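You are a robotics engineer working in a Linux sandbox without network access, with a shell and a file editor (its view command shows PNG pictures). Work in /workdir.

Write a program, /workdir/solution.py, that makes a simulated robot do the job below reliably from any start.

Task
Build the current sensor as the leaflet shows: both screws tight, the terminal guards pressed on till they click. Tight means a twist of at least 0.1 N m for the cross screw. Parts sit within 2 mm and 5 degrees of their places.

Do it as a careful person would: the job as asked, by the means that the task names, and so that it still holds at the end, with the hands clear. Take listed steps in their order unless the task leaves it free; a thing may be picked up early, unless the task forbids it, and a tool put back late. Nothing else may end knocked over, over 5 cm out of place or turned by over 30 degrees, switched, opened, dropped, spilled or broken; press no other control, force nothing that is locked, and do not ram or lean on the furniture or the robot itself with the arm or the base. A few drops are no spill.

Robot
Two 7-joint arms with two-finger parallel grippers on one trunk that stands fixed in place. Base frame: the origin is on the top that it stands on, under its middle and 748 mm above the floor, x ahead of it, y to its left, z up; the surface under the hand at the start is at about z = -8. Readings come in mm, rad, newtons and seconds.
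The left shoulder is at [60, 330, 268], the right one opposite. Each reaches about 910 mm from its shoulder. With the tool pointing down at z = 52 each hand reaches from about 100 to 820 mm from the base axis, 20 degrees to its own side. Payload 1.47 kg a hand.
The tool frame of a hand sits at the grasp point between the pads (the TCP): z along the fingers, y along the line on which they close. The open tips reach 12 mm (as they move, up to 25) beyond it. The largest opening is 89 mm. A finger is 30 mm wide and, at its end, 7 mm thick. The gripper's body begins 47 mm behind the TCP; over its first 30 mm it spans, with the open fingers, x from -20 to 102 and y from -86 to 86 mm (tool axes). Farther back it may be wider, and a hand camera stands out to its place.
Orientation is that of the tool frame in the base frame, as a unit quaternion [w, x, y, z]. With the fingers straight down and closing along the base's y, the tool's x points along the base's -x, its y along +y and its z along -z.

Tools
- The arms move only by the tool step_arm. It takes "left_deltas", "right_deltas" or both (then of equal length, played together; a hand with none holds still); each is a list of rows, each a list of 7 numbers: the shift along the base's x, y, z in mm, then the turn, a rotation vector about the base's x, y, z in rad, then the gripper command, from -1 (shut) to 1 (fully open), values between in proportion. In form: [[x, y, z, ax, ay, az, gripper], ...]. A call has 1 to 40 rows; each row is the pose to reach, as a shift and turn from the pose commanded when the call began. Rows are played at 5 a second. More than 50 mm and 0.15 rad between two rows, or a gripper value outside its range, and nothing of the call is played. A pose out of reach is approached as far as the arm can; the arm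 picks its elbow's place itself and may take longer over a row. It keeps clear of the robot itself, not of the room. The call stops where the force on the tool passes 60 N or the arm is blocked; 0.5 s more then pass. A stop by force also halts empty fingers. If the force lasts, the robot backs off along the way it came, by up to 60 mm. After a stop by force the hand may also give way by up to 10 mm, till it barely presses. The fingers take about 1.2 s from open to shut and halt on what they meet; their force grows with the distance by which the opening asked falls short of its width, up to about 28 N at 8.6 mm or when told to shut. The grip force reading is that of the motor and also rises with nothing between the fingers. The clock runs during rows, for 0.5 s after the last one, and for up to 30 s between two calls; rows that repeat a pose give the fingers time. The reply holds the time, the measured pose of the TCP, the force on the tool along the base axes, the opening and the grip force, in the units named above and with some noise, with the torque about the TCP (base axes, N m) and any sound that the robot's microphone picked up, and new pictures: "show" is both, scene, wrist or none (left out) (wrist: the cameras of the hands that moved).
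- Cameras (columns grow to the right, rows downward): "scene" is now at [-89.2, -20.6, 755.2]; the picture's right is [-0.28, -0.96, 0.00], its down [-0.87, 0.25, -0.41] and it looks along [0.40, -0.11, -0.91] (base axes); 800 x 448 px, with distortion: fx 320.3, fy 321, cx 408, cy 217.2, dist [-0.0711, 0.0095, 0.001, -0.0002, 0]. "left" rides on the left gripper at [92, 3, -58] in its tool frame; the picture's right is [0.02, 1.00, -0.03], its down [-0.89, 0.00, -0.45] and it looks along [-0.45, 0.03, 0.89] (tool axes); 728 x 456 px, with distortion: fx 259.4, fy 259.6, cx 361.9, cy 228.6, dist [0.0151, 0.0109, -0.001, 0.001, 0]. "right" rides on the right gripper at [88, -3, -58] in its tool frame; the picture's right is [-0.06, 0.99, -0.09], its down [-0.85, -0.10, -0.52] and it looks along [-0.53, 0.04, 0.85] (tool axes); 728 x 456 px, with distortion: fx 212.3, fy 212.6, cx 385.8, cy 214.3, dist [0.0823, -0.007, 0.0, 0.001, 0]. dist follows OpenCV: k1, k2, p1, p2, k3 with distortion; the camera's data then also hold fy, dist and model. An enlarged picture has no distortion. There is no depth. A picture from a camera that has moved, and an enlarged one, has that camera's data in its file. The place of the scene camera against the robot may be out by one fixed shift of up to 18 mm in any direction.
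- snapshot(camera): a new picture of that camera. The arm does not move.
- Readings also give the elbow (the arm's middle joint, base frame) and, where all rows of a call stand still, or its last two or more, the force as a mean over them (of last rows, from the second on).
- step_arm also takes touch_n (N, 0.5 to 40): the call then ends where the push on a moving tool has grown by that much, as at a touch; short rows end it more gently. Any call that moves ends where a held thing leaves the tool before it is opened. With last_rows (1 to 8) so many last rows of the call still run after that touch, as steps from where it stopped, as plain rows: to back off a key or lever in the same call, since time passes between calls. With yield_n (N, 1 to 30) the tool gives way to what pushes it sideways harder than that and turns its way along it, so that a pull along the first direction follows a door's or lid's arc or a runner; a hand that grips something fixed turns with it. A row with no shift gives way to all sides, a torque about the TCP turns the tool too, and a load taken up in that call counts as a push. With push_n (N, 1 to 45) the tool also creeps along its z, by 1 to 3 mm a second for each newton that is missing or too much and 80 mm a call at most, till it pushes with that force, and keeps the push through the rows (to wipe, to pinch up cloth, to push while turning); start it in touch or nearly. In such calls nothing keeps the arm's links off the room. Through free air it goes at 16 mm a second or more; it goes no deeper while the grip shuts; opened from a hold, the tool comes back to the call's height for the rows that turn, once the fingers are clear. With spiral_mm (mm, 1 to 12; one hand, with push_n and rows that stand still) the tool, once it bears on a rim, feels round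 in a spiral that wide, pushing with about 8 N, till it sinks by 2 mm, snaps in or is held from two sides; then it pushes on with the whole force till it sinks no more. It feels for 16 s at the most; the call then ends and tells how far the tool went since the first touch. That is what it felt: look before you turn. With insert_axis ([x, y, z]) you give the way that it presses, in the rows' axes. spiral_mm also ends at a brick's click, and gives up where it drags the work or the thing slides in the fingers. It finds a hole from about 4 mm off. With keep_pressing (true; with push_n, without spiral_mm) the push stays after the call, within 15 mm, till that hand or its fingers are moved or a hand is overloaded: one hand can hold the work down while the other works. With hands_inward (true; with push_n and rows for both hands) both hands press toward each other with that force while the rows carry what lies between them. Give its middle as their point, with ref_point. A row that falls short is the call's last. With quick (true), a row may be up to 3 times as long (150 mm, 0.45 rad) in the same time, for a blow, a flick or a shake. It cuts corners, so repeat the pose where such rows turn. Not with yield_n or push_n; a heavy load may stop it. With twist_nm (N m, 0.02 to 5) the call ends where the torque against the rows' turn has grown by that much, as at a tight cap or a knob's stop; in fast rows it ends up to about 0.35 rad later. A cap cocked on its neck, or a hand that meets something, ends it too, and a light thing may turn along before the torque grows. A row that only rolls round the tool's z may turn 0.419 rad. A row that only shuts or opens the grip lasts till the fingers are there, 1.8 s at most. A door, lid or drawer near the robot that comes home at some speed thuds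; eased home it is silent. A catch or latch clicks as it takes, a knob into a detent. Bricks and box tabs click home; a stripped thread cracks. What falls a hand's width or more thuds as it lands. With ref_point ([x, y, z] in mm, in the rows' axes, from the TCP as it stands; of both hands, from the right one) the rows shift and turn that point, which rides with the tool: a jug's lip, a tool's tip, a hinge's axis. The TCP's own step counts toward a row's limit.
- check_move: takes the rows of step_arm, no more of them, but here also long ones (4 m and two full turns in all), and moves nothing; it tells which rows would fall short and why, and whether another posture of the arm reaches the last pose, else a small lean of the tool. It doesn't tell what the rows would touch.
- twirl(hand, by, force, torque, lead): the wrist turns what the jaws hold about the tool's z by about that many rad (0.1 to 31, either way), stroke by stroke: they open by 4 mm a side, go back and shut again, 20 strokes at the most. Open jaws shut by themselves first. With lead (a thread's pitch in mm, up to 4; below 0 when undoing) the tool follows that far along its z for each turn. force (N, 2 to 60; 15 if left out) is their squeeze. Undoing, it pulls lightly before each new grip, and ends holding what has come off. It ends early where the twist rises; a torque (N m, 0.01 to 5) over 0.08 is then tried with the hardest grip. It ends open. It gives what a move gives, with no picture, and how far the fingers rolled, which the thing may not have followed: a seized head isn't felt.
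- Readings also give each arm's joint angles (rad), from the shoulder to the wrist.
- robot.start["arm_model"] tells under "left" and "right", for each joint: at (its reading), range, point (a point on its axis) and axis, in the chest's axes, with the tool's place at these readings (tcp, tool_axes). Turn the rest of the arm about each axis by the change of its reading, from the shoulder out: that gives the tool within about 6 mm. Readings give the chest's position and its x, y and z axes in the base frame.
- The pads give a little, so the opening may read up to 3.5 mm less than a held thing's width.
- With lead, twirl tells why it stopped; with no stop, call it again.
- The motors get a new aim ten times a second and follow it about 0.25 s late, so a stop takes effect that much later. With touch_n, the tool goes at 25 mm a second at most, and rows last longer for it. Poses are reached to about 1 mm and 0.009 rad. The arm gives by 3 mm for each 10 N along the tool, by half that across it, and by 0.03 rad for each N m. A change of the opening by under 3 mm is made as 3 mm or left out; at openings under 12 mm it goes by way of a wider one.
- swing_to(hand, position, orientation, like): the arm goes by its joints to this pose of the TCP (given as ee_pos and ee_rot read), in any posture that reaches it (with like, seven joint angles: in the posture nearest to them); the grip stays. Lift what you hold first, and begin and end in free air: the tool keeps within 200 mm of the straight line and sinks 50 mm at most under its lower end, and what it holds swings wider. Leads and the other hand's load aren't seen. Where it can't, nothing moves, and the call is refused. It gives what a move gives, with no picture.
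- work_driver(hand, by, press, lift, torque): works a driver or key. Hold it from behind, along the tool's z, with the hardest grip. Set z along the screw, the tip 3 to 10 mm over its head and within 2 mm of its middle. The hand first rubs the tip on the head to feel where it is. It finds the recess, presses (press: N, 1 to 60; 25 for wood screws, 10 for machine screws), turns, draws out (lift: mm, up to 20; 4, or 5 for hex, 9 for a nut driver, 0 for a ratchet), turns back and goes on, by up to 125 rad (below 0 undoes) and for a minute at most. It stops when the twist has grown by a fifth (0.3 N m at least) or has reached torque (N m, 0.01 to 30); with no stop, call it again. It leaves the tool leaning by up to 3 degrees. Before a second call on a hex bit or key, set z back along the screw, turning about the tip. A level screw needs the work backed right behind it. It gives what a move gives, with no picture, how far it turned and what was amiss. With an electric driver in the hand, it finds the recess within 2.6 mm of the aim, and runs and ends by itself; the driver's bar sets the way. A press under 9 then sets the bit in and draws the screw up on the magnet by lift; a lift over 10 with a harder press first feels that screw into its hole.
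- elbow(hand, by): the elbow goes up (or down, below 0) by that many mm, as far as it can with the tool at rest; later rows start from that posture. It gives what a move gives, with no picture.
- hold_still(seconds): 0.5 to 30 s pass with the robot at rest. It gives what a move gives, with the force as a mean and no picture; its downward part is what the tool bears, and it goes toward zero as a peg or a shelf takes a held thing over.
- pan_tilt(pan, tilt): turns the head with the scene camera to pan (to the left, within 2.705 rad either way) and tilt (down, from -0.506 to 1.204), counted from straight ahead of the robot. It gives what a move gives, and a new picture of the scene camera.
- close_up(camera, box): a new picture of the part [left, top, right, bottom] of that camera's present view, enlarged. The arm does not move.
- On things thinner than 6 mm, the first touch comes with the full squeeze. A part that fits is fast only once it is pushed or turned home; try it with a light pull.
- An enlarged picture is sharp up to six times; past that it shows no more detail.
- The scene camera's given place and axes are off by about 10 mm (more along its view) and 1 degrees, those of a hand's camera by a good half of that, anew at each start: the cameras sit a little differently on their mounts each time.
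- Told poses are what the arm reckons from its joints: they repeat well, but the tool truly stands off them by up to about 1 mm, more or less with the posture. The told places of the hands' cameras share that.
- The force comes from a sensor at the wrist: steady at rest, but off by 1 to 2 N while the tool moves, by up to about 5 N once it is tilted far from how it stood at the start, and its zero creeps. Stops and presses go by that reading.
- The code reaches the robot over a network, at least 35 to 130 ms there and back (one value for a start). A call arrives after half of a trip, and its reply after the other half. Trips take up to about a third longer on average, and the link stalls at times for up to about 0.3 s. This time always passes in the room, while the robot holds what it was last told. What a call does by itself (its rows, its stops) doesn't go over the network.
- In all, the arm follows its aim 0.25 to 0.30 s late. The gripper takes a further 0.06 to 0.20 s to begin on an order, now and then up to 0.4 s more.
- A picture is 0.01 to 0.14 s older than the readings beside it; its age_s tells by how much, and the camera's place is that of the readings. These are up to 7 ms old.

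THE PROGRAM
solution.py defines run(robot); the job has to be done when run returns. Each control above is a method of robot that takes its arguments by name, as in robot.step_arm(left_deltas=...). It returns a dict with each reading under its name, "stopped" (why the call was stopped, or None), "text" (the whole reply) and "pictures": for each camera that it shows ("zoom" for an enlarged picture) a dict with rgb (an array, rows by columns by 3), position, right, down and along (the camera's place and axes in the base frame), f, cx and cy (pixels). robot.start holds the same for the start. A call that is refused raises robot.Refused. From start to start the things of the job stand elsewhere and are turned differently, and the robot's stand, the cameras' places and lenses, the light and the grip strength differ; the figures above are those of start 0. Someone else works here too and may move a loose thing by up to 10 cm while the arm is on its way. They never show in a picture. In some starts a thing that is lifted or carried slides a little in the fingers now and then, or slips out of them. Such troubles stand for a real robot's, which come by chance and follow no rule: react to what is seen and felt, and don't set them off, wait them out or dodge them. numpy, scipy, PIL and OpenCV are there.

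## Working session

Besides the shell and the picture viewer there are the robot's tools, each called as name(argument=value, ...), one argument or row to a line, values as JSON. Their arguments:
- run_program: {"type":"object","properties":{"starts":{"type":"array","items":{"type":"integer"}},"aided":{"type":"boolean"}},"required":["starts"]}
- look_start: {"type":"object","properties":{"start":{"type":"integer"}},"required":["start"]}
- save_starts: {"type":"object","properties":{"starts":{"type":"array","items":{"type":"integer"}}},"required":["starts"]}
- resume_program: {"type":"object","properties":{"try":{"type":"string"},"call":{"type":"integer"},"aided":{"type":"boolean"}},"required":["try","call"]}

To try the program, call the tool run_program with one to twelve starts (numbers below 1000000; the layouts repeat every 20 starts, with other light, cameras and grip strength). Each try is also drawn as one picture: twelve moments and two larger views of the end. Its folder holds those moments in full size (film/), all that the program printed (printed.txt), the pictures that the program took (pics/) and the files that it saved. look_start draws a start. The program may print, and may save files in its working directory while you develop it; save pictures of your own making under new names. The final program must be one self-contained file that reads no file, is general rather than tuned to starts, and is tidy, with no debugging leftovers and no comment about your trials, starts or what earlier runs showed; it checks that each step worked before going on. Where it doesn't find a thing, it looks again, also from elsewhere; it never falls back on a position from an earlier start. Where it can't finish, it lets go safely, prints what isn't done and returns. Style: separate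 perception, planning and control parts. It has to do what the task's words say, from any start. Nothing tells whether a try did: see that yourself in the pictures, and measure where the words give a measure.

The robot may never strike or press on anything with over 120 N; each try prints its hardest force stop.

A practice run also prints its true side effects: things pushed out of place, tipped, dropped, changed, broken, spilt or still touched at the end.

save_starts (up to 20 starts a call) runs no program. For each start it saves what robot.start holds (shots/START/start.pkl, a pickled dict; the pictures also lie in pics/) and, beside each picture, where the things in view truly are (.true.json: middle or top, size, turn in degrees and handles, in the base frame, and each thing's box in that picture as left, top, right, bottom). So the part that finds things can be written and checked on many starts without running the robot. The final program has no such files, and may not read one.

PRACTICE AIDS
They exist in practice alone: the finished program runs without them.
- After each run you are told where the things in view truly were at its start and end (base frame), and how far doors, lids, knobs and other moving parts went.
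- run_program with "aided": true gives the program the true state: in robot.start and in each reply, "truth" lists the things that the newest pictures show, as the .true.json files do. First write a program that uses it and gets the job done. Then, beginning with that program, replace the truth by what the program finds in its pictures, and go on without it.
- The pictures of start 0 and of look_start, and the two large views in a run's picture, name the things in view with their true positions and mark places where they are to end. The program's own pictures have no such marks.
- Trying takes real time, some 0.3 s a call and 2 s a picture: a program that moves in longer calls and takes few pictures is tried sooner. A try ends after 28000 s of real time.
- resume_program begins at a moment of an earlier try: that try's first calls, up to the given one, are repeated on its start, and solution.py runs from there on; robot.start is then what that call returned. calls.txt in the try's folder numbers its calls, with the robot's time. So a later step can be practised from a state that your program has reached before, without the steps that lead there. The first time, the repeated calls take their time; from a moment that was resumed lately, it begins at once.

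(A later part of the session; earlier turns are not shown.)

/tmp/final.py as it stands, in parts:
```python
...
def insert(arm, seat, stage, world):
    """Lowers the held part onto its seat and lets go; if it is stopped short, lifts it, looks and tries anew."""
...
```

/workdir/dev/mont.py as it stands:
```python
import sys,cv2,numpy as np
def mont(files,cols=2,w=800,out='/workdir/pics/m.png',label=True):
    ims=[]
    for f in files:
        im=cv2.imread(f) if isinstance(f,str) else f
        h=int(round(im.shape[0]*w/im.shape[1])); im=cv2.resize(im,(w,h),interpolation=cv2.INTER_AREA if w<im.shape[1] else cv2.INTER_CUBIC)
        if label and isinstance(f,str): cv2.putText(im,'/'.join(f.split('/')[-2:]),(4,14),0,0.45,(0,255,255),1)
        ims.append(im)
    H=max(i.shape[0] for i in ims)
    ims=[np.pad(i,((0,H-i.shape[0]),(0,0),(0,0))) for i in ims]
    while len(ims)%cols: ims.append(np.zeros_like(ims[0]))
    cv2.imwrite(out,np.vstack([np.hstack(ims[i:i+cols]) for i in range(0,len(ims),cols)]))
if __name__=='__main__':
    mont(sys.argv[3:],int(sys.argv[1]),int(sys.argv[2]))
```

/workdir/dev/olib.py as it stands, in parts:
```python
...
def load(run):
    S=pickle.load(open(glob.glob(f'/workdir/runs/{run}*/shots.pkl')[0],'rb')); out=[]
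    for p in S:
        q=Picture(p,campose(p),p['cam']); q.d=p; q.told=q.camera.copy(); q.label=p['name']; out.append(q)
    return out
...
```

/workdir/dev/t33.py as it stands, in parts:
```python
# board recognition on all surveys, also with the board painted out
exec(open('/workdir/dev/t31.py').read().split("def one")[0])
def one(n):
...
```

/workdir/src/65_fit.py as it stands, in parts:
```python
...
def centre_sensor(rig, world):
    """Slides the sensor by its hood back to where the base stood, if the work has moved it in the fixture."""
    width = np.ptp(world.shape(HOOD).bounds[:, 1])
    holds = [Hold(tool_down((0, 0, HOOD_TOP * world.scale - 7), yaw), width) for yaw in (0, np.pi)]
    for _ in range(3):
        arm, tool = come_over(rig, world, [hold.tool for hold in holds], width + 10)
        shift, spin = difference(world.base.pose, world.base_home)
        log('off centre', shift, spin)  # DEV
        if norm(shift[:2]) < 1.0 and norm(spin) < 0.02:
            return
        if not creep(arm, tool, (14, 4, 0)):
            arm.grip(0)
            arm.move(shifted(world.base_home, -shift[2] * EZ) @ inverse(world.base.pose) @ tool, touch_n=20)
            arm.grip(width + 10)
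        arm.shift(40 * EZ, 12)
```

run_program(
  starts=[221,222,224,225,227,229,232,236,234,230,237,223],
)

```text
start 221: the program ran to its end; ended at 1659 s after 1146 calls; force stops 0; side effects: none; picture: runs/051_start221/film.png
truly, at the start (base frame, mm): steel core middle [255.0, -200.0, 9.0], turned -18.0 degrees; copper bar middle [309.0, 196.0, -1.0], turned -106.0 degrees; sensing block middle [300.0, 267.0, 4.0], turned 15.0 degrees; steel core middle [138.0, 239.0, 9.0], turned -112.0 degrees; copper bar middle [418.0, 136.0, 11.0], turned -76.0 degrees; sensing block middle [183.0, -6.0, 4.0], turned 21.0 degrees; steel core middle [261.0, 76.0, 9.0], turned 94.0 degrees; copper bar middle [344.0, 84.0, 6.0], turned -82.0 degrees; sensing block middle [511.0, 211.0, 4.0], turned -127.0 degrees; long circuit board middle [197.0, -366.0, 7.0], turned 99.0 degrees; sensor hood middle [435.0, -381.0, 8.0], turned -114.0 degrees; cross screw middle [267.0, -124.0, 1.0], turned -140.0 degrees; terminal guard middle [87.0, -180.0, 4.0], turned 97.0 degrees; cross screw middle [371.0, 49.0, 1.0], turned 85.0 degrees; terminal guard middle [270.0, -357.0, 4.0], turned -106.0 degrees; leaflet middle [658.0, -46.0, 133.0], turned -88.0 degrees
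truly, at the end (base frame, mm): copper bar middle [355.0, -140.0, 20.0], turned 93.0 degrees; copper bar middle [351.0, -52.0, 20.0], turned -87.0 degrees; copper bar middle [353.0, -96.0, 20.0], turned -87.0 degrees; sensing block middle [355.0, -140.0, 29.0], turned -87.0 degrees; long circuit board middle [353.0, -96.0, 46.0], turned -87.0 degrees; sensor hood middle [353.0, -96.0, 35.0], turned -87.0 degrees; cross screw middle [356.0, -169.0, 42.0], turned -34.0 degrees; terminal guard middle [310.0, -98.0, 29.0], turned -87.0 degrees; cross screw middle [349.0, -23.0, 42.0], turned -20.0 degrees; terminal guard middle [396.0, -94.0, 29.0], turned -87.0 degrees; heat sink middle [584.0, 459.0, 11.0], turned -88.0 degrees; current sensor base middle [353.0, -96.0, 24.0], turned -87.0 degrees; parts bin middle [618.0, 458.0, 32.0], turned -90.0 degrees; capacitor middle [619.0, 286.0, 20.0], turned -91.0 degrees
The current sensor is built.

start 222: the program ran to its end; ended at 1774 s after 1207 calls; force stops 0; side effects: none; picture: runs/051_start222/film.png
truly, at the start (base frame, mm): copper bar middle [443.0, 450.0, -5.0], turned -94.0 degrees; sensing block middle [340.0, 495.0, 0.0], turned 25.0 degrees; steel core middle [125.0, 232.0, 4.0], turned 132.0 degrees; copper bar middle [397.0, 378.0, 7.0], turned -83.0 degrees; sensing block middle [268.0, 313.0, 0.0], turned -120.0 degrees; steel core middle [298.0, 394.0, 4.0], turned -28.0 degrees; copper bar middle [354.0, 304.0, 0.0], turned -99.0 degrees; sensing block middle [221.0, 216.0, 0.0], turned 36.0 degrees; long circuit board middle [169.0, -113.0, 2.0], turned -25.0 degrees; sensor hood middle [382.0, -135.0, 3.0], turned -83.0 degrees; cross screw middle [225.0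, 262.0, -3.0], turned 19.0 degrees; terminal guard middle [191.0, -84.0, -1.0], turned -17.0 degrees; cross screw middle [486.0, 224.0, -3.0], turned -51.0 degrees; terminal guard middle [116.0, 154.0, -1.0], turned -79.0 degrees; current sensor base middle [326.0, 141.0, 19.0], turned -92.0 degrees; cross screwdriver middle [460.0, 104.0, 7.0], turned -103.0 degrees
truly, at the end (base frame, mm): steel core middle [325.0, 99.0, 18.0], turned 88.0 degrees; copper bar middle [328.0, 182.0, 15.0], turned -92.0 degrees; sensing block middle [328.0, 182.0, 23.0], turned 88.0 degrees; steel core middle [328.0, 182.0, 18.0], turned 88.0 degrees; copper bar middle [326.0, 140.0, 15.0], turned 88.0 degrees; sensing block middle [324.0, 99.0, 23.0], turned 88.0 degrees; steel core middle [326.0, 140.0, 18.0], turned -92.0 degrees; copper bar middle [324.0, 99.0, 15.0], turned 88.0 degrees; sensing block middle [326.0, 140.0, 23.0], turned 87.0 degrees; long circuit board middle [327.0, 140.0, 40.0], turned -93.0 degrees; sensor hood middle [327.0, 141.0, 29.0], turned -92.0 degrees; cross screw middle [323.0, 71.0, 36.0], turned -66.0 degrees; terminal guard middle [367.0, 139.0, 24.0], turned 87.0 degrees; cross screw middle [329.0, 209.0, 36.0], turned -172.0 degrees; terminal guard middle [286.0, 142.0, 24.0], turned -92.0 degrees; capacitor middle [564.0, 457.0, 15.0], turned -90.0 degrees
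The current sensor is built.

start 224: the program ran to its end; ended at 1701 s after 1159 calls; force stops 0; side effects: none; picture: runs/051_start224/film.png
truly, at the start (base frame, mm): steel core middle [246.0, -89.0, 5.0], turned -21.0 degrees; copper bar middle [520.0, 244.0, -5.0], turned -98.0 degrees; sensing block middle [143.0, -114.0, 0.0], turned 162.0 degrees; steel core middle [278.0, 60.0, 5.0], turned -30.0 degrees; copper bar middle [347.0, 208.0, -5.0], turned -115.0 degrees; sensing block middle [404.0, 316.0, 0.0], turned -165.0 degrees; steel core middle [192.0, -102.0, 5.0], turned 32.0 degrees; copper bar middle [425.0, 124.0, 7.0], turned -75.0 degrees; sensing block middle [461.0, 61.0, 0.0], turned -81.0 degrees; long circuit board middle [23.0, -161.0, 3.0], turned 107.0 degrees; sensor hood middle [499.0, -375.0, 5.0], turned -98.0 degrees; cross screw middle [272.0, -199.0, -3.0], turned -156.0 degrees; terminal guard middle [150.0, -263.0, 0.0], turned -79.0 degrees; cross screw middle [319.0, 96.0, -3.0], turned -20.0 degrees; terminal guard middle [366.0, -182.0, 0.0], turned -12.0 degrees; current sensor base middle [362.0, -51.0, 21.0], turned -96.0 degrees
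truly, at the end (base frame, mm): steel core middle [366.0, -7.0, 19.0], turned 85.0 degrees; copper bar middle [357.0, -95.0, 16.0], turned 84.0 degrees; steel core middle [357.0, -95.0, 19.0], turned 84.0 degrees; copper bar middle [366.0, -7.0, 16.0], turned 85.0 degrees; sensing block middle [365.0, -7.0, 25.0], turned -95.0 degrees; steel core middle [362.0, -51.0, 19.0], turned -96.0 degrees; copper bar middle [361.0, -51.0, 16.0], turned -95.0 degrees; sensing block middle [357.0, -95.0, 25.0], turned 85.0 degrees; long circuit board middle [361.0, -51.0, 43.0], turned -96.0 degrees; sensor hood middle [361.0, -51.0, 31.0], turned -95.0 degrees; cross screw middle [369.0, 22.0, 38.0], turned 178.0 degrees; terminal guard middle [405.0, -55.0, 25.0], turned -95.0 degrees; cross screw middle [354.0, -124.0, 38.0], turned 11.0 degrees; terminal guard middle [319.0, -46.0, 25.0], turned 84.0 degrees; cross screwdriver middle [487.0, -155.0, 8.0], turned -92.0 degrees
The current sensor is built.

start 225: the program ran to its end; ended at 1513 s after 1007 calls; force stops 0; side effects: none; picture: runs/051_start225/film.png
truly, at the start (base frame, mm): steel core middle [256.0, 194.0, 6.0], turned -11.0 degrees; copper bar middle [420.0, 322.0, -4.0], turned -86.0 degrees; sensing block middle [204.0, 252.0, 2.0], turned -116.0 degrees; steel core middle [216.0, 47.0, 6.0], turned 77.0 degrees; copper bar middle [404.0, 238.0, 8.0], turned -82.0 degrees; sensing block middle [189.0, 119.0, 2.0], turned 143.0 degrees; steel core middle [403.0, 139.0, 6.0], turned -71.0 degrees; copper bar middle [370.0, 187.0, 8.0], turned -91.0 degrees; sensing block middle [141.0, -18.0, 2.0], turned -17.0 degrees; long circuit board middle [72.0, -199.0, 4.0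], turned 99.0 degrees; sensor hood middle [479.0, -203.0, 6.0], turned 89.0 degrees; cross screw middle [262.0, 120.0, -1.0], turned -133.0 degrees; terminal guard middle [168.0, -177.0, 1.0], turned 112.0 degrees; cross screw middle [307.0, 135.0, -2.0], turned -153.0 degrees; terminal guard middle [249.0, -299.0, 1.0], turned -16.0 degrees; cross screwdriver middle [475.0, 24.0, 10.0], turned -83.0 degrees
truly, at the end (base frame, mm): steel core middle [348.0, 2.0, 20.0], turned 96.0 degrees; copper bar middle [343.0, 47.0, 17.0], turned -84.0 degrees; copper bar middle [353.0, -42.0, 17.0], turned 96.0 degrees; steel core middle [353.0, -42.0, 20.0], turned 96.0 degrees; copper bar middle [348.0, 2.0, 17.0], turned -84.0 degrees; long circuit board middle [348.0, 2.0, 44.0], turned -84.0 degrees; sensor hood middle [348.0, 3.0, 32.0], turned -84.0 degrees; cross screw middle [356.0, -71.0, 40.0], turned -54.0 degrees; terminal guard middle [304.0, -2.0, 26.0], turned -84.0 degrees; cross screw middle [340.0, 76.0, 40.0], turned -46.0 degrees; terminal guard middle [391.0, 7.0, 26.0], turned 96.0 degrees; capacitor middle [597.0, 407.0, 17.0], turned -95.0 degrees; capacitor middle [593.0, 361.0, 17.0], turned -92.0 degrees; heat sink middle [581.0, 539.0, 9.0], turned -80.0 degrees; capacitor middle [641.0, 407.0, 17.0], turned -92.0 degrees; capacitor middle [637.0, 360.0, 17.0], turned -93.0 degrees
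The current sensor is built.

start 227: the program ran to its end; ended at 1652 s after 1060 calls; force stops 0; side effects: none; picture: runs/051_start227/film.png
truly, at the start (base frame, mm): steel core middle [218.0, 159.0, 9.0], turned -135.0 degrees; copper bar middle [371.0, 374.0, 0.0], turned -59.0 degrees; sensing block middle [255.0, 359.0, 5.0], turned -176.0 degrees; steel core middle [466.0, 177.0, 9.0], turned 130.0 degrees; copper bar middle [344.0, 284.0, 7.0], turned -106.0 degrees; sensing block middle [103.0, 36.0, 5.0], turned -134.0 degrees; steel core middle [158.0, 196.0, 9.0], turned -9.0 degrees; copper bar middle [371.0, 225.0, 11.0], turned -104.0 degrees; sensing block middle [217.0, -18.0, 5.0], turned 67.0 degrees; long circuit board middle [242.0, -266.0, 8.0], turned 75.0 degrees; sensor hood middle [473.0, -171.0, 9.0], turned 97.0 degrees; cross screw middle [273.0, -113.0, 2.0], turned -144.0 degrees; terminal guard middle [171.0, -59.0, 5.0], turned -60.0 degrees; terminal guard middle [376.0, -124.0, 5.0], turned 117.0 degrees; current sensor base middle [334.0, 51.0, 25.0], turned -90.0 degrees; cross screwdriver middle [482.0, 28.0, 13.0], turned -77.0 degrees
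truly, at the end (base frame, mm): copper bar middle [334.0, 95.0, 20.0], turned -90.0 degrees; sensing block middle [334.0, 95.0, 29.0], turned 90.0 degrees; steel core middle [333.0, 7.0, 23.0], turned -90.0 degrees; copper bar middle [333.0, 7.0, 20.0], turned 90.0 degrees; copper bar middle [333.0, 51.0, 20.0], turned 90.0 degrees; long circuit board middle [333.0, 51.0, 47.0], turned -91.0 degrees; sensor hood middle [334.0, 52.0, 35.0], turned -91.0 degrees; cross screw middle [333.0, -21.0, 43.0], turned 111.0 degrees; terminal guard middle [291.0, 52.0, 29.0], turned -91.0 degrees; cross screw middle [334.0, 124.0, 43.0], turned 144.0 degrees; terminal guard middle [376.0, 51.0, 29.0], turned -90.0 degrees; capacitor middle [575.0, 400.0, 20.0], turned -87.0 degrees; capacitor middle [578.0, 354.0, 20.0], turned -84.0 degrees; capacitor middle [618.0, 406.0, 20.0], turned -84.0 degrees; capacitor middle [622.0, 359.0, 20.0], turned -85.0 degrees; parts bin middle [619.0, 381.0, 30.0], turned -85.0 degrees
The current sensor is built.

start 229: the program ran to its end; ended at 1442 s after 999 calls; force stops 0; side effects: none; picture: runs/051_start229/film.png
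truly, at the start (base frame, mm): steel core middle [298.0, 234.0, 10.0], turned -73.0 degrees; copper bar middle [308.0, 365.0, 1.0], turned -81.0 degrees; sensing block middle [198.0, 369.0, 6.0], turned 144.0 degrees; steel core middle [428.0, 419.0, 10.0], turned 142.0 degrees; copper bar middle [370.0, 304.0, 13.0], turned -88.0 degrees; sensing block middle [88.0, 122.0, 6.0], turned -179.0 degrees; steel core middle [213.0, -17.0, 10.0], turned 46.0 degrees; copper bar middle [366.0, 263.0, 13.0], turned -79.0 degrees; sensing block middle [9.0, 190.0, 6.0], turned -94.0 degrees; long circuit board middle [209.0, -265.0, 8.0], turned -165.0 degrees; sensor hood middle [469.0, -199.0, 10.0], turned 6.0 degrees; cross screw middle [220.0, 171.0, 3.0], turned 99.0 degrees; terminal guard middle [172.0, -151.0, 6.0], turned -165.0 degrees; terminal guard middle [141.0, -64.0, 6.0], turned 111.0 degrees; leaflet middle [605.0, 130.0, 136.0], turned -82.0 degrees; cross screwdriver middle [447.0, 68.0, 13.0], turned -58.0 degrees
truly, at the end (base frame, mm): steel core middle [315.0, 66.0, 24.0], turned -87.0 degrees; copper bar middle [317.0, 24.0, 21.0], turned -87.0 degrees; steel core middle [317.0, 24.0, 24.0], turned -87.0 degrees; copper bar middle [312.0, 106.0, 21.0], turned 93.0 degrees; copper bar middle [315.0, 65.0, 21.0], turned 93.0 degrees; long circuit board middle [315.0, 65.0, 46.0], turned -87.0 degrees; sensor hood middle [315.0, 65.0, 35.0], turned -86.0 degrees; cross screw middle [319.0, -3.0, 42.0], turned -138.0 degrees; terminal guard middle [274.0, 63.0, 30.0], turned 94.0 degrees; cross screw middle [311.0, 134.0, 42.0], turned 73.0 degrees; terminal guard middle [355.0, 68.0, 30.0], turned 93.0 degrees; capacitor middle [539.0, 447.0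, 22.0], turned -83.0 degrees; capacitor middle [544.0, 406.0, 22.0], turned -80.0 degrees; capacitor middle [587.0, 457.0, 22.0], turned -80.0 degrees; capacitor middle [593.0, 414.0, 22.0], turned -81.0 degrees; parts bin middle [589.0, 435.0, 31.0], turned -81.0 degrees
The current sensor is built.

start 232: the program ran to its end; ended at 1567 s after 1079 calls; force stops 0; side effects: none; picture: runs/051_start232/film.png
truly, at the start (base frame, mm): steel core middle [506.0, 211.0, 10.0], turned -53.0 degrees; copper bar middle [504.0, 368.0, 9.0], turned -112.0 degrees; sensing block middle [227.0, 176.0, 6.0], turned 122.0 degrees; steel core middle [268.0, 297.0, 10.0], turned 157.0 degrees; copper bar middle [457.0, 295.0, 13.0], turned -89.0 degrees; sensing block middle [160.0, 136.0, 6.0], turned 141.0 degrees; steel core middle [416.0, 464.0, 10.0], turned -114.0 degrees; copper bar middle [411.0, 248.0, 1.0], turned -103.0 degrees; sensing block middle [251.0, -46.0, 6.0], turned -95.0 degrees; long circuit board middle [173.0, -168.0, 9.0], turned 42.0 degrees; sensor hood middle [415.0, -268.0, 10.0], turned 104.0 degrees; cross screw middle [279.0, 182.0, 3.0], turned 176.0 degrees; terminal guard middle [97.0, 8.0, 5.0], turned 110.0 degrees; cross screw middle [402.0, -102.0, 3.0], turned -83.0 degrees; terminal guard middle [285.0, -159.0, 5.0], turned 100.0 degrees; leaflet middle [668.0, 98.0, 134.0], turned -88.0 degrees
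truly, at the end (base frame, mm): copper bar middle [373.0, 133.0, 21.0], turned 88.0 degrees; copper bar middle [370.0, 48.0, 21.0], turned 88.0 degrees; copper bar middle [371.0, 91.0, 21.0], turned -92.0 degrees; long circuit board middle [372.0, 91.0, 47.0], turned -92.0 degrees; sensor hood middle [371.0, 91.0, 36.0], turned -92.0 degrees; cross screw middle [369.0, 21.0, 43.0], turned 91.0 degrees; terminal guard middle [413.0, 89.0, 30.0], turned 88.0 degrees; cross screw middle [374.0, 160.0, 43.0], turned -153.0 degrees; terminal guard middle [330.0, 92.0, 30.0], turned -92.0 degrees; capacitor middle [619.0, 453.0, 21.0], turned -88.0 degrees; capacitor middle [620.0, 495.0, 21.0], turned -91.0 degrees; current sensor base middle [371.0, 91.0, 26.0], turned -92.0 degrees
The current sensor is built.

start 236: the program ran to its end; ended at 1716 s after 1151 calls; force stops 0; side effects: none; picture: runs/051_start236/film.png
truly, at the start (base frame, mm): steel core middle [149.0, -8.0, 3.0], turned -7.0 degrees; copper bar middle [373.0, 239.0, 1.0], turned -89.0 degrees; sensing block middle [471.0, 277.0, -2.0], turned -125.0 degrees; steel core middle [171.0, 222.0, 3.0], turned -90.0 degrees; copper bar middle [417.0, 176.0, 5.0], turned -99.0 degrees; sensing block middle [263.0, 145.0, -2.0], turned -87.0 degrees; steel core middle [238.0, 331.0, 3.0], turned 126.0 degrees; copper bar middle [457.0, 150.0, 5.0], turned -101.0 degrees; sensing block middle [148.0, 104.0, -2.0], turned -112.0 degrees; long circuit board middle [182.0, -224.0, 1.0], turned 153.0 degrees; sensor hood middle [434.0, -388.0, 2.0], turned 64.0 degrees; terminal guard middle [125.0, -125.0, -2.0], turned -36.0 degrees; cross screw middle [431.0, -78.0,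 -5.0], turned 52.0 degrees; terminal guard middle [279.0, -246.0, -2.0], turned -82.0 degrees; cross screwdriver middle [487.0, -33.0, 6.0], turned -106.0 degrees; current sensor base middle [352.0, -39.0, 18.0], turned -91.0 degrees
truly, at the end (base frame, mm): copper bar middle [353.0, -40.0, 14.0], turned -91.0 degrees; sensing block middle [353.0, 5.0, 23.0], turned -90.0 degrees; copper bar middle [353.0, 5.0, 14.0], turned -90.0 degrees; sensing block middle [351.0, -85.0, 23.0], turned 89.0 degrees; copper bar middle [352.0, -85.0, 14.0], turned 89.0 degrees; long circuit board middle [352.0, -40.0, 41.0], turned -91.0 degrees; sensor hood middle [352.0, -39.0, 29.0], turned -91.0 degrees; cross screw middle [353.0, 34.0, 36.0], turned -29.0 degrees; terminal guard middle [309.0, -39.0, 23.0], turned 89.0 degrees; cross screw middle [351.0, -114.0, 36.0], turned 70.0 degrees; terminal guard middle [396.0, -40.0, 23.0], turned 89.0 degrees; capacitor middle [609.0, 329.0, 13.0], turned -96.0 degrees; capacitor middle [604.0, 283.0, 13.0], turned -93.0 degrees
The current sensor is built.

start 234: the program ran to its end; ended at 1575 s after 1066 calls; force stops 0; side effects: none; picture: runs/051_start234/film.png
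truly, at the start (base frame, mm): steel core middle [196.0, 63.0, 10.0], turned -153.0 degrees; copper bar middle [337.0, 253.0, 1.0], turned -88.0 degrees; sensing block middle [275.0, 93.0, 6.0], turned 100.0 degrees; steel core middle [431.0, 345.0, 10.0], turned -160.0 degrees; copper bar middle [464.0, 203.0, 8.0], turned -83.0 degrees; sensing block middle [155.0, 71.0, 6.0], turned 67.0 degrees; steel core middle [125.0, 177.0, 10.0], turned 64.0 degrees; copper bar middle [333.0, 137.0, 8.0], turned -85.0 degrees; sensing block middle [235.0, 199.0, 6.0], turned 12.0 degrees; long circuit board middle [328.0, -287.0, 16.0], turned -45.0 degrees; sensor hood middle [457.0, -255.0, 10.0], turned -94.0 degrees; cross screw middle [367.0, -383.0, 3.0], turned 161.0 degrees; terminal guard middle [237.0, -260.0, 6.0], turned -71.0 degrees; cross screw middle [250.0, -122.0, 3.0], turned -120.0 degrees; terminal guard middle [138.0, -124.0, 6.0], turned 111.0 degrees; current sensor base middle [345.0, -49.0, 26.0], turned -86.0 degrees
truly, at the end (base frame, mm): copper bar middle [348.0, -91.0, 21.0], turned -86.0 degrees; sensing block middle [342.0, -6.0, 30.0], turned -86.0 degrees; steel core middle [345.0, -49.0, 24.0], turned 94.0 degrees; copper bar middle [343.0, -7.0, 21.0], turned 94.0 degrees; copper bar middle [346.0, -49.0, 21.0], turned -86.0 degrees; long circuit board middle [346.0, -49.0, 47.0], turned -86.0 degrees; sensor hood middle [345.0, -49.0, 36.0], turned -86.0 degrees; cross screw middle [340.0, 21.0, 43.0], turned 37.0 degrees; terminal guard middle [387.0, -46.0, 30.0], turned 94.0 degrees; cross screw middle [350.0, -119.0, 43.0], turned 97.0 degrees; terminal guard middle [304.0, -52.0, 30.0], turned -86.0 degrees; capacitor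 middle [599.0, 351.0, 22.0], turned -94.0 degrees; capacitor middle [596.0, 305.0, 22.0], turned -91.0 degrees; heat sink middle [585.0, 520.0, 12.0], turned -89.0 degrees
The current sensor is built.

start 230: the program ran to its end; ended at 1634 s after 1130 calls; force stops 0; side effects: none; picture: runs/051_start230/film.png
truly, at the start (base frame, mm): steel core middle [75.0, 131.0, 4.0], turned 58.0 degrees; copper bar middle [354.0, 328.0, 7.0], turned -89.0 degrees; sensing block middle [-5.0, 102.0, 0.0], turned -121.0 degrees; steel core middle [309.0, 262.0, 4.0], turned 106.0 degrees; copper bar middle [379.0, 291.0, 7.0], turned -100.0 degrees; sensing block middle [166.0, 405.0, 0.0], turned 104.0 degrees; steel core middle [174.0, 208.0, 4.0], turned -175.0 degrees; copper bar middle [360.0, 220.0, 7.0], turned -84.0 degrees; sensing block middle [167.0, 158.0, 0.0], turned 27.0 degrees; long circuit board middle [247.0, -328.0, 3.0], turned 35.0 degrees; sensor hood middle [122.0, -147.0, 4.0], turned -14.0 degrees; cross screw middle [239.0, 79.0, -3.0], turned 100.0 degrees; terminal guard middle [116.0, 18.0, 0.0], turned 132.0 degrees; cross screw middle [211.0, 129.0, -3.0], turned 104.0 degrees; terminal guard middle [365.0, -214.0, 0.0], turned -103.0 degrees; current sensor base middle [325.0, 40.0, 20.0], turned -87.0 degrees
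truly, at the end (base frame, mm): copper bar middle [324.0, 85.0, 15.0], turned -88.0 degrees; copper bar middle [327.0, -5.0, 15.0], turned -87.0 degrees; copper bar middle [326.0, 40.0, 15.0], turned -87.0 degrees; long circuit board middle [326.0, 40.0, 43.0], turned -88.0 degrees; sensor hood middle [326.0, 40.0, 31.0], turned -88.0 degrees; cross screw middle [329.0, -34.0, 38.0], turned 17.0 degrees; terminal guard middle [370.0, 42.0, 25.0], turned -88.0 degrees; cross screw middle [323.0, 115.0, 38.0], turned -160.0 degrees; terminal guard middle [282.0, 38.0, 25.0], turned 93.0 degrees; capacitor middle [586.0, 395.0, 15.0], turned -87.0 degrees; capacitor middle [586.0, 439.0, 15.0], turned -90.0 degrees; heat sink middle [552.0, 579.0, 7.0], turned -95.0 degrees; capacitor middle [630.0, 397.0, 15.0], turned -89.0 degrees; capacitor middle [630.0, 442.0, 15.0], turned -87.0 degrees; parts bin middle [582.0, 576.0, 28.0], turned -96.0 degrees; parts bin middle [629.0, 418.0, 28.0], turned -88.0 degrees
The current sensor is built.

start 237: the program ran to its end; ended at 2105 s after 1365 calls; force stops 0; side effects: none; picture: runs/051_start237/film.png
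truly, at the start (base frame, mm): steel core middle [298.0, 65.0, 10.0], turned 134.0 degrees; copper bar middle [404.0, 91.0, 1.0], turned -70.0 degrees; sensing block middle [198.0, 80.0, 6.0], turned -147.0 degrees; steel core middle [123.0, -31.0, 10.0], turned 167.0 degrees; copper bar middle [444.0, -21.0, 13.0], turned -74.0 degrees; sensing block middle [192.0, -85.0, 6.0], turned -29.0 degrees; steel core middle [174.0, -278.0, 10.0], turned 47.0 degrees; copper bar middle [313.0, -63.0, 1.0], turned -80.0 degrees; sensing block middle [273.0, -131.0, 6.0], turned -90.0 degrees; long circuit board middle [278.0, -564.0, 9.0], turned 108.0 degrees; sensor hood middle [143.0, -488.0, 10.0], turned -75.0 degrees; cross screw middle [495.0, -40.0, 3.0], turned 115.0 degrees; terminal guard middle [406.0, -445.0, 5.0], turned -96.0 degrees; cross screw middle [232.0, -311.0, 3.0], turned -96.0 degrees; terminal guard middle [437.0, -557.0, 5.0], turned 27.0 degrees; capacitor middle [635.0, 58.0, 20.0], turned -88.0 degrees
truly, at the end (base frame, mm): copper bar middle [362.0, -230.0, 21.0], turned -91.0 degrees; copper bar middle [361.0, -273.0, 21.0], turned -91.0 degrees; copper bar middle [363.0, -186.0, 21.0], turned -92.0 degrees; long circuit board middle [362.0, -230.0, 48.0], turned -91.0 degrees; sensor hood middle [362.0, -230.0, 36.0], turned -92.0 degrees; cross screw middle [364.0, -157.0, 44.0], turned -125.0 degrees; terminal guard middle [319.0, -228.0, 30.0], turned -92.0 degrees; cross screw middle [360.0, -302.0, 44.0], turned -127.0 degrees; terminal guard middle [405.0, -230.0, 30.0], turned 89.0 degrees; current sensor base middle [362.0, -229.0, 26.0], turned -91.0 degrees; cross screwdriver middle [463.0, -304.0, 14.0], turned -91.0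 degrees; leaflet middle [632.0, -254.0, 133.0], turned -89.0 degrees
The current sensor is built.

start 223: the program ran to its end; ended at 1762 s after 1231 calls; force stops 0; side effects: none; picture: runs/051_start223/film.png
truly, at the start (base frame, mm): steel core middle [224.0, 324.0, 3.0], turned -85.0 degrees; copper bar middle [477.0, 418.0, -6.0], turned -99.0 degrees; sensing block middle [280.0, 466.0, -1.0], turned -70.0 degrees; steel core middle [310.0, 366.0, 3.0], turned -64.0 degrees; copper bar middle [420.0, 331.0, 6.0], turned -107.0 degrees; sensing block middle [377.0, 446.0, -1.0], turned -67.0 degrees; steel core middle [164.0, -93.0, 3.0], turned -24.0 degrees; copper bar middle [409.0, 281.0, 6.0], turned -92.0 degrees; sensing block middle [257.0, 29.0, -1.0], turned -2.0 degrees; long circuit board middle [329.0, -91.0, 10.0], turned -61.0 degrees; sensor hood middle [453.0, -253.0, 3.0], turned 72.0 degrees; cross screw middle [257.0, 359.0, -4.0], turned -170.0 degrees; terminal guard middle [103.0, -188.0, -1.0], turned 142.0 degrees; cross screw middle [139.0, 209.0, -4.0], turned 42.0 degrees; terminal guard middle [147.0, 59.0, -1.0], turned -62.0 degrees; leaflet middle [626.0, 89.0, 131.0], turned -92.0 degrees
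truly, at the end (base frame, mm): steel core middle [349.0, 64.0, 17.0], turned -88.0 degrees; copper bar middle [347.0, 148.0, 14.0], turned 92.0 degrees; sensing block middle [350.0, 65.0, 23.0], turned 92.0 degrees; steel core middle [347.0, 148.0, 17.0], turned 92.0 degrees; copper bar middle [349.0, 64.0, 14.0], turned 92.0 degrees; sensing block middle [347.0, 148.0, 23.0], turned 92.0 degrees; copper bar middle [348.0, 106.0, 14.0], turned 92.0 degrees; sensing block middle [347.0, 106.0, 23.0], turned 92.0 degrees; long circuit board middle [348.0, 106.0, 40.0], turned -89.0 degrees; sensor hood middle [348.0, 107.0, 29.0], turned -88.0 degrees; cross screw middle [346.0, 176.0, 36.0], turned -84.0 degrees; terminal guard middle [307.0, 105.0, 23.0], turned -88.0 degrees; cross screw middle [350.0, 37.0, 36.0], turned 5.0 degrees; terminal guard middle [389.0, 108.0, 23.0], turned 92.0 degrees; capacitor middle [608.0, 445.0, 14.0], turned -101.0 degrees; current sensor base middle [348.0, 106.0, 19.0], turned -88.0 degrees
The current sensor is built.
```

```bash
cd /workdir; ls runs/051_start221 runs/051_start221/film; ls runs/051_start221/pics | tail -3; tail -5 runs/051_start221/calls.txt | cut -c1-250; grep -c . runs/051_start221/calls.txt; grep -i "twist\|torque" runs/051_start221/calls.txt | cut -c1-250 | head
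```

```text
runs/051_start221:
calls.txt
film
film.png
pics
printed.txt
solution.py

runs/051_start221/film:
00_0s.png
01_47s.png
02_104s.png
03_162s.png
04_267s.png
05_410s.png
06_560s.png
07_738s.png
08_948s.png
09_1189s.png
10_1471s.png
11_1659s.png
998_zoom.png
999_zoom.json
999_zoom.png
1142 1652.8 s step_arm
1143 1654.2 s step_arm
1144 1655.6 s step_arm
1145 1656.6 s step_arm
1146 1659.0 s swing_to
1146
```

```bash
cd /workdir && cat > dev/ends.py <<'E'
# ends.py RUN : last hand picture of every start
import sys,glob,cv2; sys.path.insert(0,'/workdir/dev')
from mont import mont
ims=[]
for d in sorted(glob.glob(f'/workdir/runs/{sys.argv[1]}_*')):
    f=max(glob.glob(d+'/pics/*_zoom.png'),key=lambda f:int(f.split('/')[-1].split('_')[0])); im=cv2.imread(f)
    cv2.putText(im,d.split('start')[1]+' #'+f.split('/')[-1].split('_')[0],(6,36),0,1.2,(0,255,255),2); ims.append(im)
mont(ims,4,320)
E
python3 dev/ends.py 051; du -sh runs/051* | head -2
```

```text
141M	runs/051_start221
152M	runs/051_start222
```

View /workdir/pics/m.png

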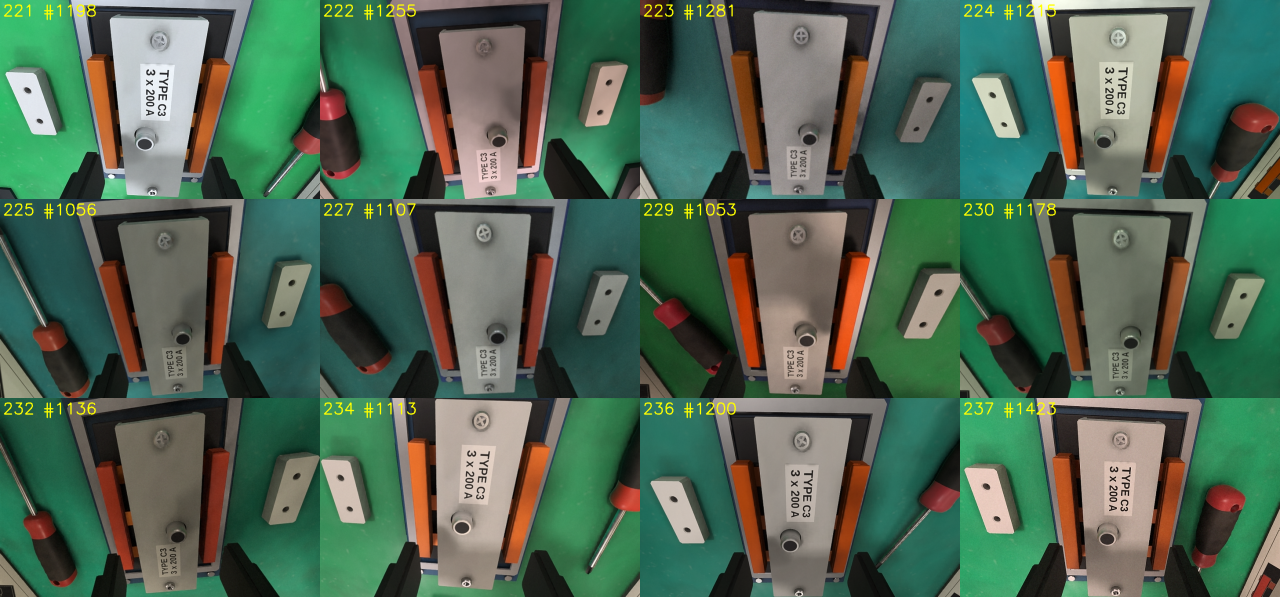

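View /workdir/runs/051_start237/film.png

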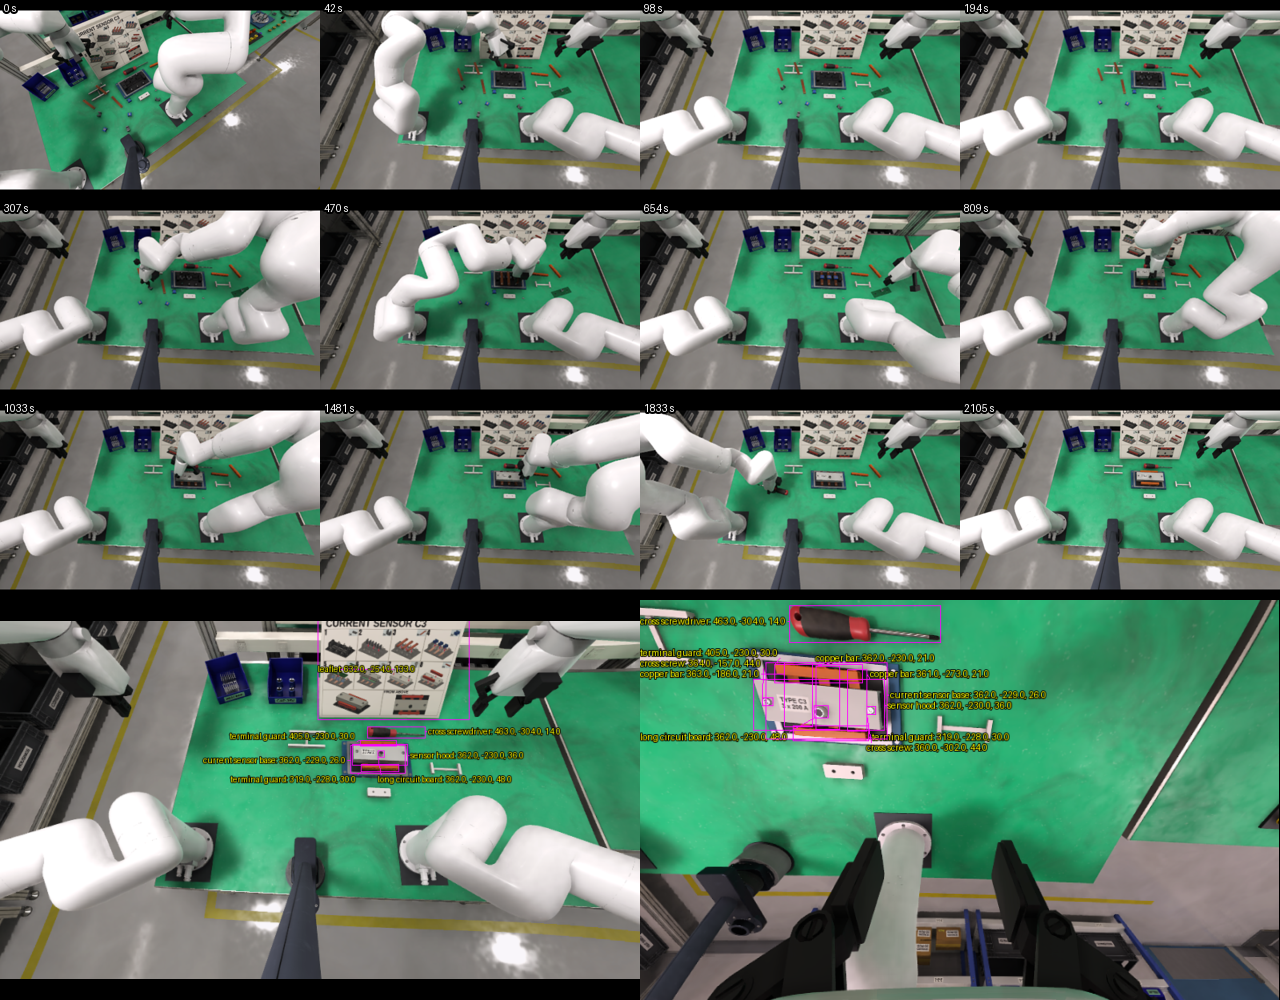

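save_starts(
  starts=[203,223,217,237,221,229,232,225],
)

```text
shots/203: start.pkl, pics/000_scene.true.json, pics/000_right.true.json, pics/000_left.true.json
shots/223: start.pkl, pics/000_scene.true.json, pics/000_right.true.json, pics/000_left.true.json
shots/217: start.pkl, pics/000_scene.true.json, pics/000_right.true.json, pics/000_left.true.json
shots/237: start.pkl, pics/000_scene.true.json, pics/000_right.true.json, pics/000_left.true.json
shots/221: start.pkl, pics/000_scene.true.json, pics/000_right.true.json, pics/000_left.true.json
shots/229: start.pkl, pics/000_scene.true.json, pics/000_right.true.json, pics/000_left.true.json
shots/232: start.pkl, pics/000_scene.true.json, pics/000_right.true.json, pics/000_left.true.json
shots/225: start.pkl, pics/000_scene.true.json, pics/000_right.true.json, pics/000_left.true.json
```

```bash
cd /workdir && python3 - <<'E'
import glob,json,os
for n in sorted(map(int,os.listdir('shots')),key=lambda n:(n%20,n)):
    B={(tuple(t['centre']),t['yaw']) for f in glob.glob(f'shots/{n}/pics/*.true.json') for t in json.load(open(f))['things'] if 'base' in t['name']}
    print(n,*B,end=' | ')
E
```

```text
0 ((334.0, -92.0, 19.0), -52.0) | 20 | 40 | 1000 | 1 | 21 ((352.0, -94.0, 24.0), -87.0) | 41 | 221 | 1001 | 2 ((326.0, 141.0, 19.0), -92.0) | 3 | 203 | 223 | 4 ((362.0, -51.0, 21.0), -96.0) | 5 | 225 | 6 ((356.0, 180.0, 23.0), -88.0) | 7 ((334.0, 51.0, 25.0), -90.0) | 8 | 128 | 9 ((316.0, 65.0, 25.0), -86.0) | 229 | 10 | 11 ((352.0, 97.0, 20.0), -85.0) | 151 ((352.0, 97.0, 20.0), -85.0) | 12 | 232 | 13 ((379.0, -62.0, 23.0), -84.0) | 33 ((379.0, -62.0, 23.0), -84.0) | 53 | 73 ((379.0, -62.0, 23.0), -84.0) | 93 ((379.0, -62.0, 23.0), -84.0) | 14 ((345.0, -49.0, 26.0), -86.0) | 15 | 16 ((352.0, -39.0, 18.0), -91.0) | 17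 | 217 | 237 | 18 ((362.0, -2.0, 19.0), -83.0) | 19 | 
```

```bash
cd /workdir && for d in runs/050_* runs/046_*; do echo "$(basename $d) $(grep '^off centre' $d/log.txt | sed 's/off centre//' | tr -s ' ' | tr '\n' ';') $(grep '^base' $d/log.txt | tail -1)"; done; python3 - <<'E'
import glob,pickle,numpy as np
np.set_printoptions(precision=1,suppress=True)
R={}
for run in sorted(glob.glob('/workdir/runs/0[345]*')):
    sts=sorted(glob.glob(run+'/state_*'),key=lambda f:int(f.split('_')[-1][:-4]))
    if not sts: continue
    st=pickle.load(open(sts[0],'rb')); n=int(run.split('start')[1]); h=st['more']['base_home']; f=st['things'][0][1]['pose']
    R.setdefault(n%20,{})[n]=f"{n}:{h[:2,3]}{(h-f)[:2,3]}"
for k in (0,1,3,11,17): print(k,*R[k].values())
E
```

```text
050_start200  [-0.12 -1.35 0.1 ] [0. 0. 0.01]; [ 0.93 -1.12 0.17] [0. 0. 0.01]; [ 0.95 -0.87 0.21] [0. 0. 0.]; base 0.85 [-0.02 -0.24 -0.03] 2
050_start203  [ 0.32 -1.04 -1.02] [ 0. 0. -0.01]; [ 0.16 -0.77 -0.89] [ 0. 0. -0.]; base 0.66 [ 0.16 -0.27 -0.14] 0
050_start206  [-0.95 -3.18 0.07] [0. 0. 0.02]; [-0.62 -2. 0.05] [0. 0. 0.01]; [-0.63 -0.35 0.26] [0. 0. 0.01]; base 0.68 [ 0.   -1.66 -0.21] -1
050_start208  [-0.09 -4.04 -0.32] [0. 0. 0.01]; [ 0.68 1.31 -0.42] [ 0. 0. -0.]; [-0.16 0.37 -0.44] [ 0. 0. -0.]; base 0.79 [0.84 0.94 0.03] 0
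050_start210  [-0.2 1.27 -0.02] [0. 0. 0.]; [-0.24 1.18 -0.14] [0. 0. 0.]; [-0.57 1.21 -0.06] [0. 0. 0.]; base 0.78 [ 0.34 -0.04 -0.08] -1
050_start211  [-3.02 -3.79 -0.77] [ 0. 0. -0.01]; [-3.02 -3.79 -0.77] [ 0. 0. -0.01]; [-0.37 0.5 0. ] [ 0. 0. -0.]; base 0.43 [-2.65 -4.29 -0.77] -5
050_start213  [ 0.38 -0.27 -0.68] [0. 0. 0.02]; base 0.63 [ 1.15 -0.29 -0.16] -6
050_start214  base 0.59 [-0.28  0.11  0.03] 0
050_start215  [ 0.02 -0.4 0.16] [ 0. 0. -0.]; base 0.84 [0.73 0.42 0.13] 1
050_start217  [ 0.34 1.67 -0.53] [0. 0. 0.01]; [ 0.27 -0.55 -0.97] [0. 0. 0.01]; base 0.71 [0.07 2.22 0.44] 7
050_start218  [0.69 0.33 0.54] [0. 0. 0.01]; base 0.76 [ 0.43 -0.05 -0.19] 1
050_start219  [-1.02 -4.67 -0.69] [ 0. 0. -0.]; [ 0.34 -0.95 -0.81] [0. 0. 0.]; [-0.76 3.22 -0.87] [ 0. 0. -0.]; base 0.62 [ 1.1  -4.17  0.06] 1
046_start140  [-2.18 1.46 0.06] [0. 0. 0.03]; [-0.19 0.3 0.25] [0. 0. 0.]; base 0.77 [-1.99  1.16 -0.19] 25
046_start141  [-0.98 -0.74 -0.36] [0. 0. 0.02]; [ 0.04 -0.86 -0.39] [0. 0. 0.]; base 0.63 [-1.02  0.12  0.04] 14
046_start142  [ 0.45 -2.27 -0.1 ] [0. 0. 0.03]; [-0.03 -0.01 -0.19] [0. 0. 0.]; base 0.67 [ 0.49 -2.26  0.09] 26
046_start145  [-2.13 4.66 -0.91] [0. 0. 0.]; [-1.18 3.48 -0.52] [0. 0. 0.]; [-0.56 3.74 -0.58] [0. 0. 0.]; base 0.75 [-0.62 -0.26  0.05] 0
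046_start147  [ 0.41 0.53 -0.1 ] [ 0. 0. -0.]; base 0.84 [ 0.98 -0.39  0.09] -2
046_start149  [-4.79 2.09 0.14] [ 0. 0. -0.01]; [-5.21 1.81 -0.41] [0. 0. 0.01]; [ 0.5 -0.43 -0.46] [ 0. 0. -0.]; base 0.45 [-5.71  2.24  0.05] 17
046_start151  base 0.71 [-0.24 -0.17  0.12] 0
046_start156  [ 0.06 -0.21 -0.36] [ 0. 0. -0.]; base 0.87 [ 1.6  -0.07  0.1 ] 0
046_start157  base 0.67 [0.35 0.76 0.6 ] -1
046_start166  [-1.16 -3.34 -1.02] [0. 0. 0.03]; [ 0.24 -0.45 -1.08] [0. 0. 0.01]; base 0.74 [-1.41 -2.89  0.06] 21
046_start172  [ 0.5 -4.59 -0.8 ] [0. 0. 0.02]; [ 0.01 -0.09 -0.72] [0. 0. 0.]; base 0.64 [ 0.49 -4.5  -0.07] 11
046_start184  [-1.04 -2.67 -0.42] [0. 0. 0.]; [-1.06 -2.74 -0.62] [0. 0. 0.]; [-0.38 -2.6 -0.88] [0. 0. 0.]; base 0.71 [-0.68 -0.13  0.26] 0
0 120:[334. -92.][0.  0.1] 140:[333.7 -91.7][0.  0.1] 200:[333.7 -91.9][0.  0.1]
1 121:[352.5 -94.5][0. 0.] 141:[352.4 -93.7][0.  0.1]
3 123:[348.2 110.9][ 0. -0.] 143:[346.5 111.1][-0.  0.] 203:[346.2 110.9][ 0. -0.]
11 131:[352.7  97.3][-0.   0.1] 151:[352.1  97.7][0. 0.] 211:[351.6  96.9][-0. -0.]
17 137:[ 361.8 -227. ][0. 0.] 157:[ 362.  -227.4][0. 0.] 217:[ 361.5 -226.4][0. 0.]
```

```bash
cd /workdir && rm -rf runs/*/pics; for r in 046_start145 050_start211 050_start219; do echo $r; grep -A9 '^off centre' runs/$r/log.txt | sed 's/step_arm //; s/_deltas//; s/ 0\. / 0 /g' | tr -s ' ' | cut -c1-165 | sed -n '1,1p;4,7p;12p;15,18p'; done
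```

```text
046_start145
off centre [-2.13 4.66 -0.91] [0. 0 0.]
 #1121 t1715.6 left=1x[ 0 0 -4. 0 0 0 0.48] touch_n=5.0 -> [349.7, -2.9, 60.3] F[1.2, 1.0, 0.5] M[-0.18, 0.18, -0.01] g65.2 
 #1122 t1717.2 left=2x[ 0 0 0 0 0 0 -1.] -> [349.7, -3.0, 60.5] F[1.0, 1.3, 0.6] M[-0.21, 0.16, -0.01] g55.4 
 #1123 t1718.1 left=1x[-2. 5. -1. 0 0 0 -1.] touch_n=20 -> [348.9, -0.7, 60.6] F[4.3, -4.8, 0.7] M[-0.09, 0.29, 0.03] g55.4 
 #1124 t1720.0 left=2x[0. 0 0 0 0 0 0.48] -> [348.9, -0.7, 60.6] F[1.2, 1.0, 0.6] M[-0.2, 0.19, -0.01] g65.9 
off centre [-1.18 3.48 -0.52] [0. 0 0.]
 #1132 t1728.0 left=1x[-0. 1. -4. 0 0 -0. 0.48] touch_n=5.0 -> [349.1, -0.6, 59.0] F[1.8, 1.0, 0.6] M[-0.19, 0.26, -0.01] g65.9 
 #1133 t1729.6 left=2x[ 0 0 0 0 0 0 -1.] -> [349.1, -0.8, 59.2] F[1.7, 1.2, 1.1] M[-0.19, 0.27, -0.03] g55.4 
 #1134 t1730.4 left=1x[-1. 3. 0 0 0 0 -1.] touch_n=20 -> [348.6, -0.6, 59.5] F[3.6, -4.7, 0.4] M[-0.24, 0.27, 0.08] g55.4 
 #1135 t1732.3 left=2x[0. 0 0 0 0 0 0.48] -> [348.3, -0.9, 59.2] F[1.3, 1.2, 0.5] M[-0.2, 0.19, -0.02] g65.9 
050_start211
off centre [-3.02 -3.79 -0.77] [ 0 0 -0.01]
 #1060 t1573.8 left=1x[-1. -0. -5. -0. 0 -0. 0.42] touch_n=5.0 -> [354.1, 100.8, 57.4] F[-0.3, -0.9, 0.5] M[0.16, -0.04, 0.01] g62.8 
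 #1061 t1575.4 left=2x[ 0 0 0 0 0 0 -1.] -> [354.1, 100.6, 57.6] F[-0.2, -0.8, 1.0] M[0.15, 0.0, 0.04] g52.8 
 #1062 t1576.2 left=1x[-3. -4. -0. -0. 0 -0.01 -1. ] touch_n=20 -> [351.5, 96.5, 57.6] F[1.7, -0.5, 0.6] M[0.1, 0.02, -0.02] g52.8 
 #1063 t1577.6 left=2x[0. 0 0 0 0 0 0.42] -> [351.4, 96.5, 57.6] F[0.1, -0.7, 0.7] M[0.12, 0.03, 0.0] g63.2 
off centre [-3.02 -3.79 -0.77] [ 0 0 -0.01]
 #1071 t1585.3 left=1x[ 0 0 -4. -0. -0. -0. 0.42] touch_n=5.0 -> [354.0, 100.3, 57.2] F[0.1, -0.7, 0.7] M[0.12, 0.02, 0.01] g63.2 
 #1072 t1586.9 left=2x[ 0 0 0 0 0 0 -1.] -> [354.3, 100.2, 57.4] F[0.5, -0.7, 0.9] M[0.12, 0.03, -0.02] g52.8 
 #1073 t1587.7 left=1x[-3. -3. -0. -0. -0. -0.01 -1. ] touch_n=20 -> [351.7, 97.6, 57.6] F[1.2, 1.0, 1.0] M[-0.03, 0.0, 0.04] g52.8 
 #1074 t1588.9 left=2x[0. 0 0 0 0 0 0.42] -> [351.6, 97.4, 57.5] F[-0.1, -0.6, 0.8] M[0.09, -0.01, 0.01] g63.2 
050_start219
off centre [-1.02 -4.67 -0.69] [ 0 0 -0.]
 #1150 t1763.6 right=1x[ 0 -0. -4. 0 0 0 0.44] touch_n=5.0 -> [344.5, -32.4, 58.9] F[0.0, 0.1, 0.2] M[-0.02, 0.01, 0.04] g64.0 
 #1151 t1765.2 right=2x[ 0 0 0 0 0 0 -1.] -> [343.9, -32.3, 59.0] F[-0.1, 0.0, 0.3] M[0.09, 0.12, 0.11] g53.6 
 #1152 t1766.0 right=1x[-1. -5. -0. 0 -0. 0 -1.] touch_n=20 -> [342.6, -37.6, 58.8] F[0.1, 0.5, 0.2] M[0.21, 0.18, 0.15] g53.6 
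 #1153 t1767.3 right=2x[0. 0 0 0 0 0 0.44] -> [342.6, -37.6, 58.7] F[0.1, 0.2, 0.4] M[-0.05, 0.04, 0.05] g64.0 
off centre [ 0.34 -0.95 -0.81] [0. 0 0.]
 #1161 t1775.2 right=1x[-0. -0. -3. 0 -0. 0 0.44] touch_n=5.0 -> [343.1, -36.6, 60.2] F[0.2, 0.1, 0.1] M[-0.03, 0.04, 0.04] g64.0 
 #1162 t1776.8 right=2x[ 0 0 0 0 0 0 -1.] -> [342.9, -36.5, 60.2] F[0.1, 0.5, 0.7] M[-0.22, 0.0, 0.02] g53.6 
 #1163 t1777.7 right=1x[ 0 -1. -1. 0 0.01 0 -1. ] touch_n=20 -> [343.0, -36.6, 60.2] F[-1.2, 1.5, 2.3] M[-0.15, -0.26, 0.03] g53.6 
 #1164 t1779.1 right=2x[0. 0 0 0 0 0 0.44] -> [343.3, -37.6, 58.8] F[0.0, 0.2, 0.3] M[-0.05, 0.0, 0.04] g64.3 
```

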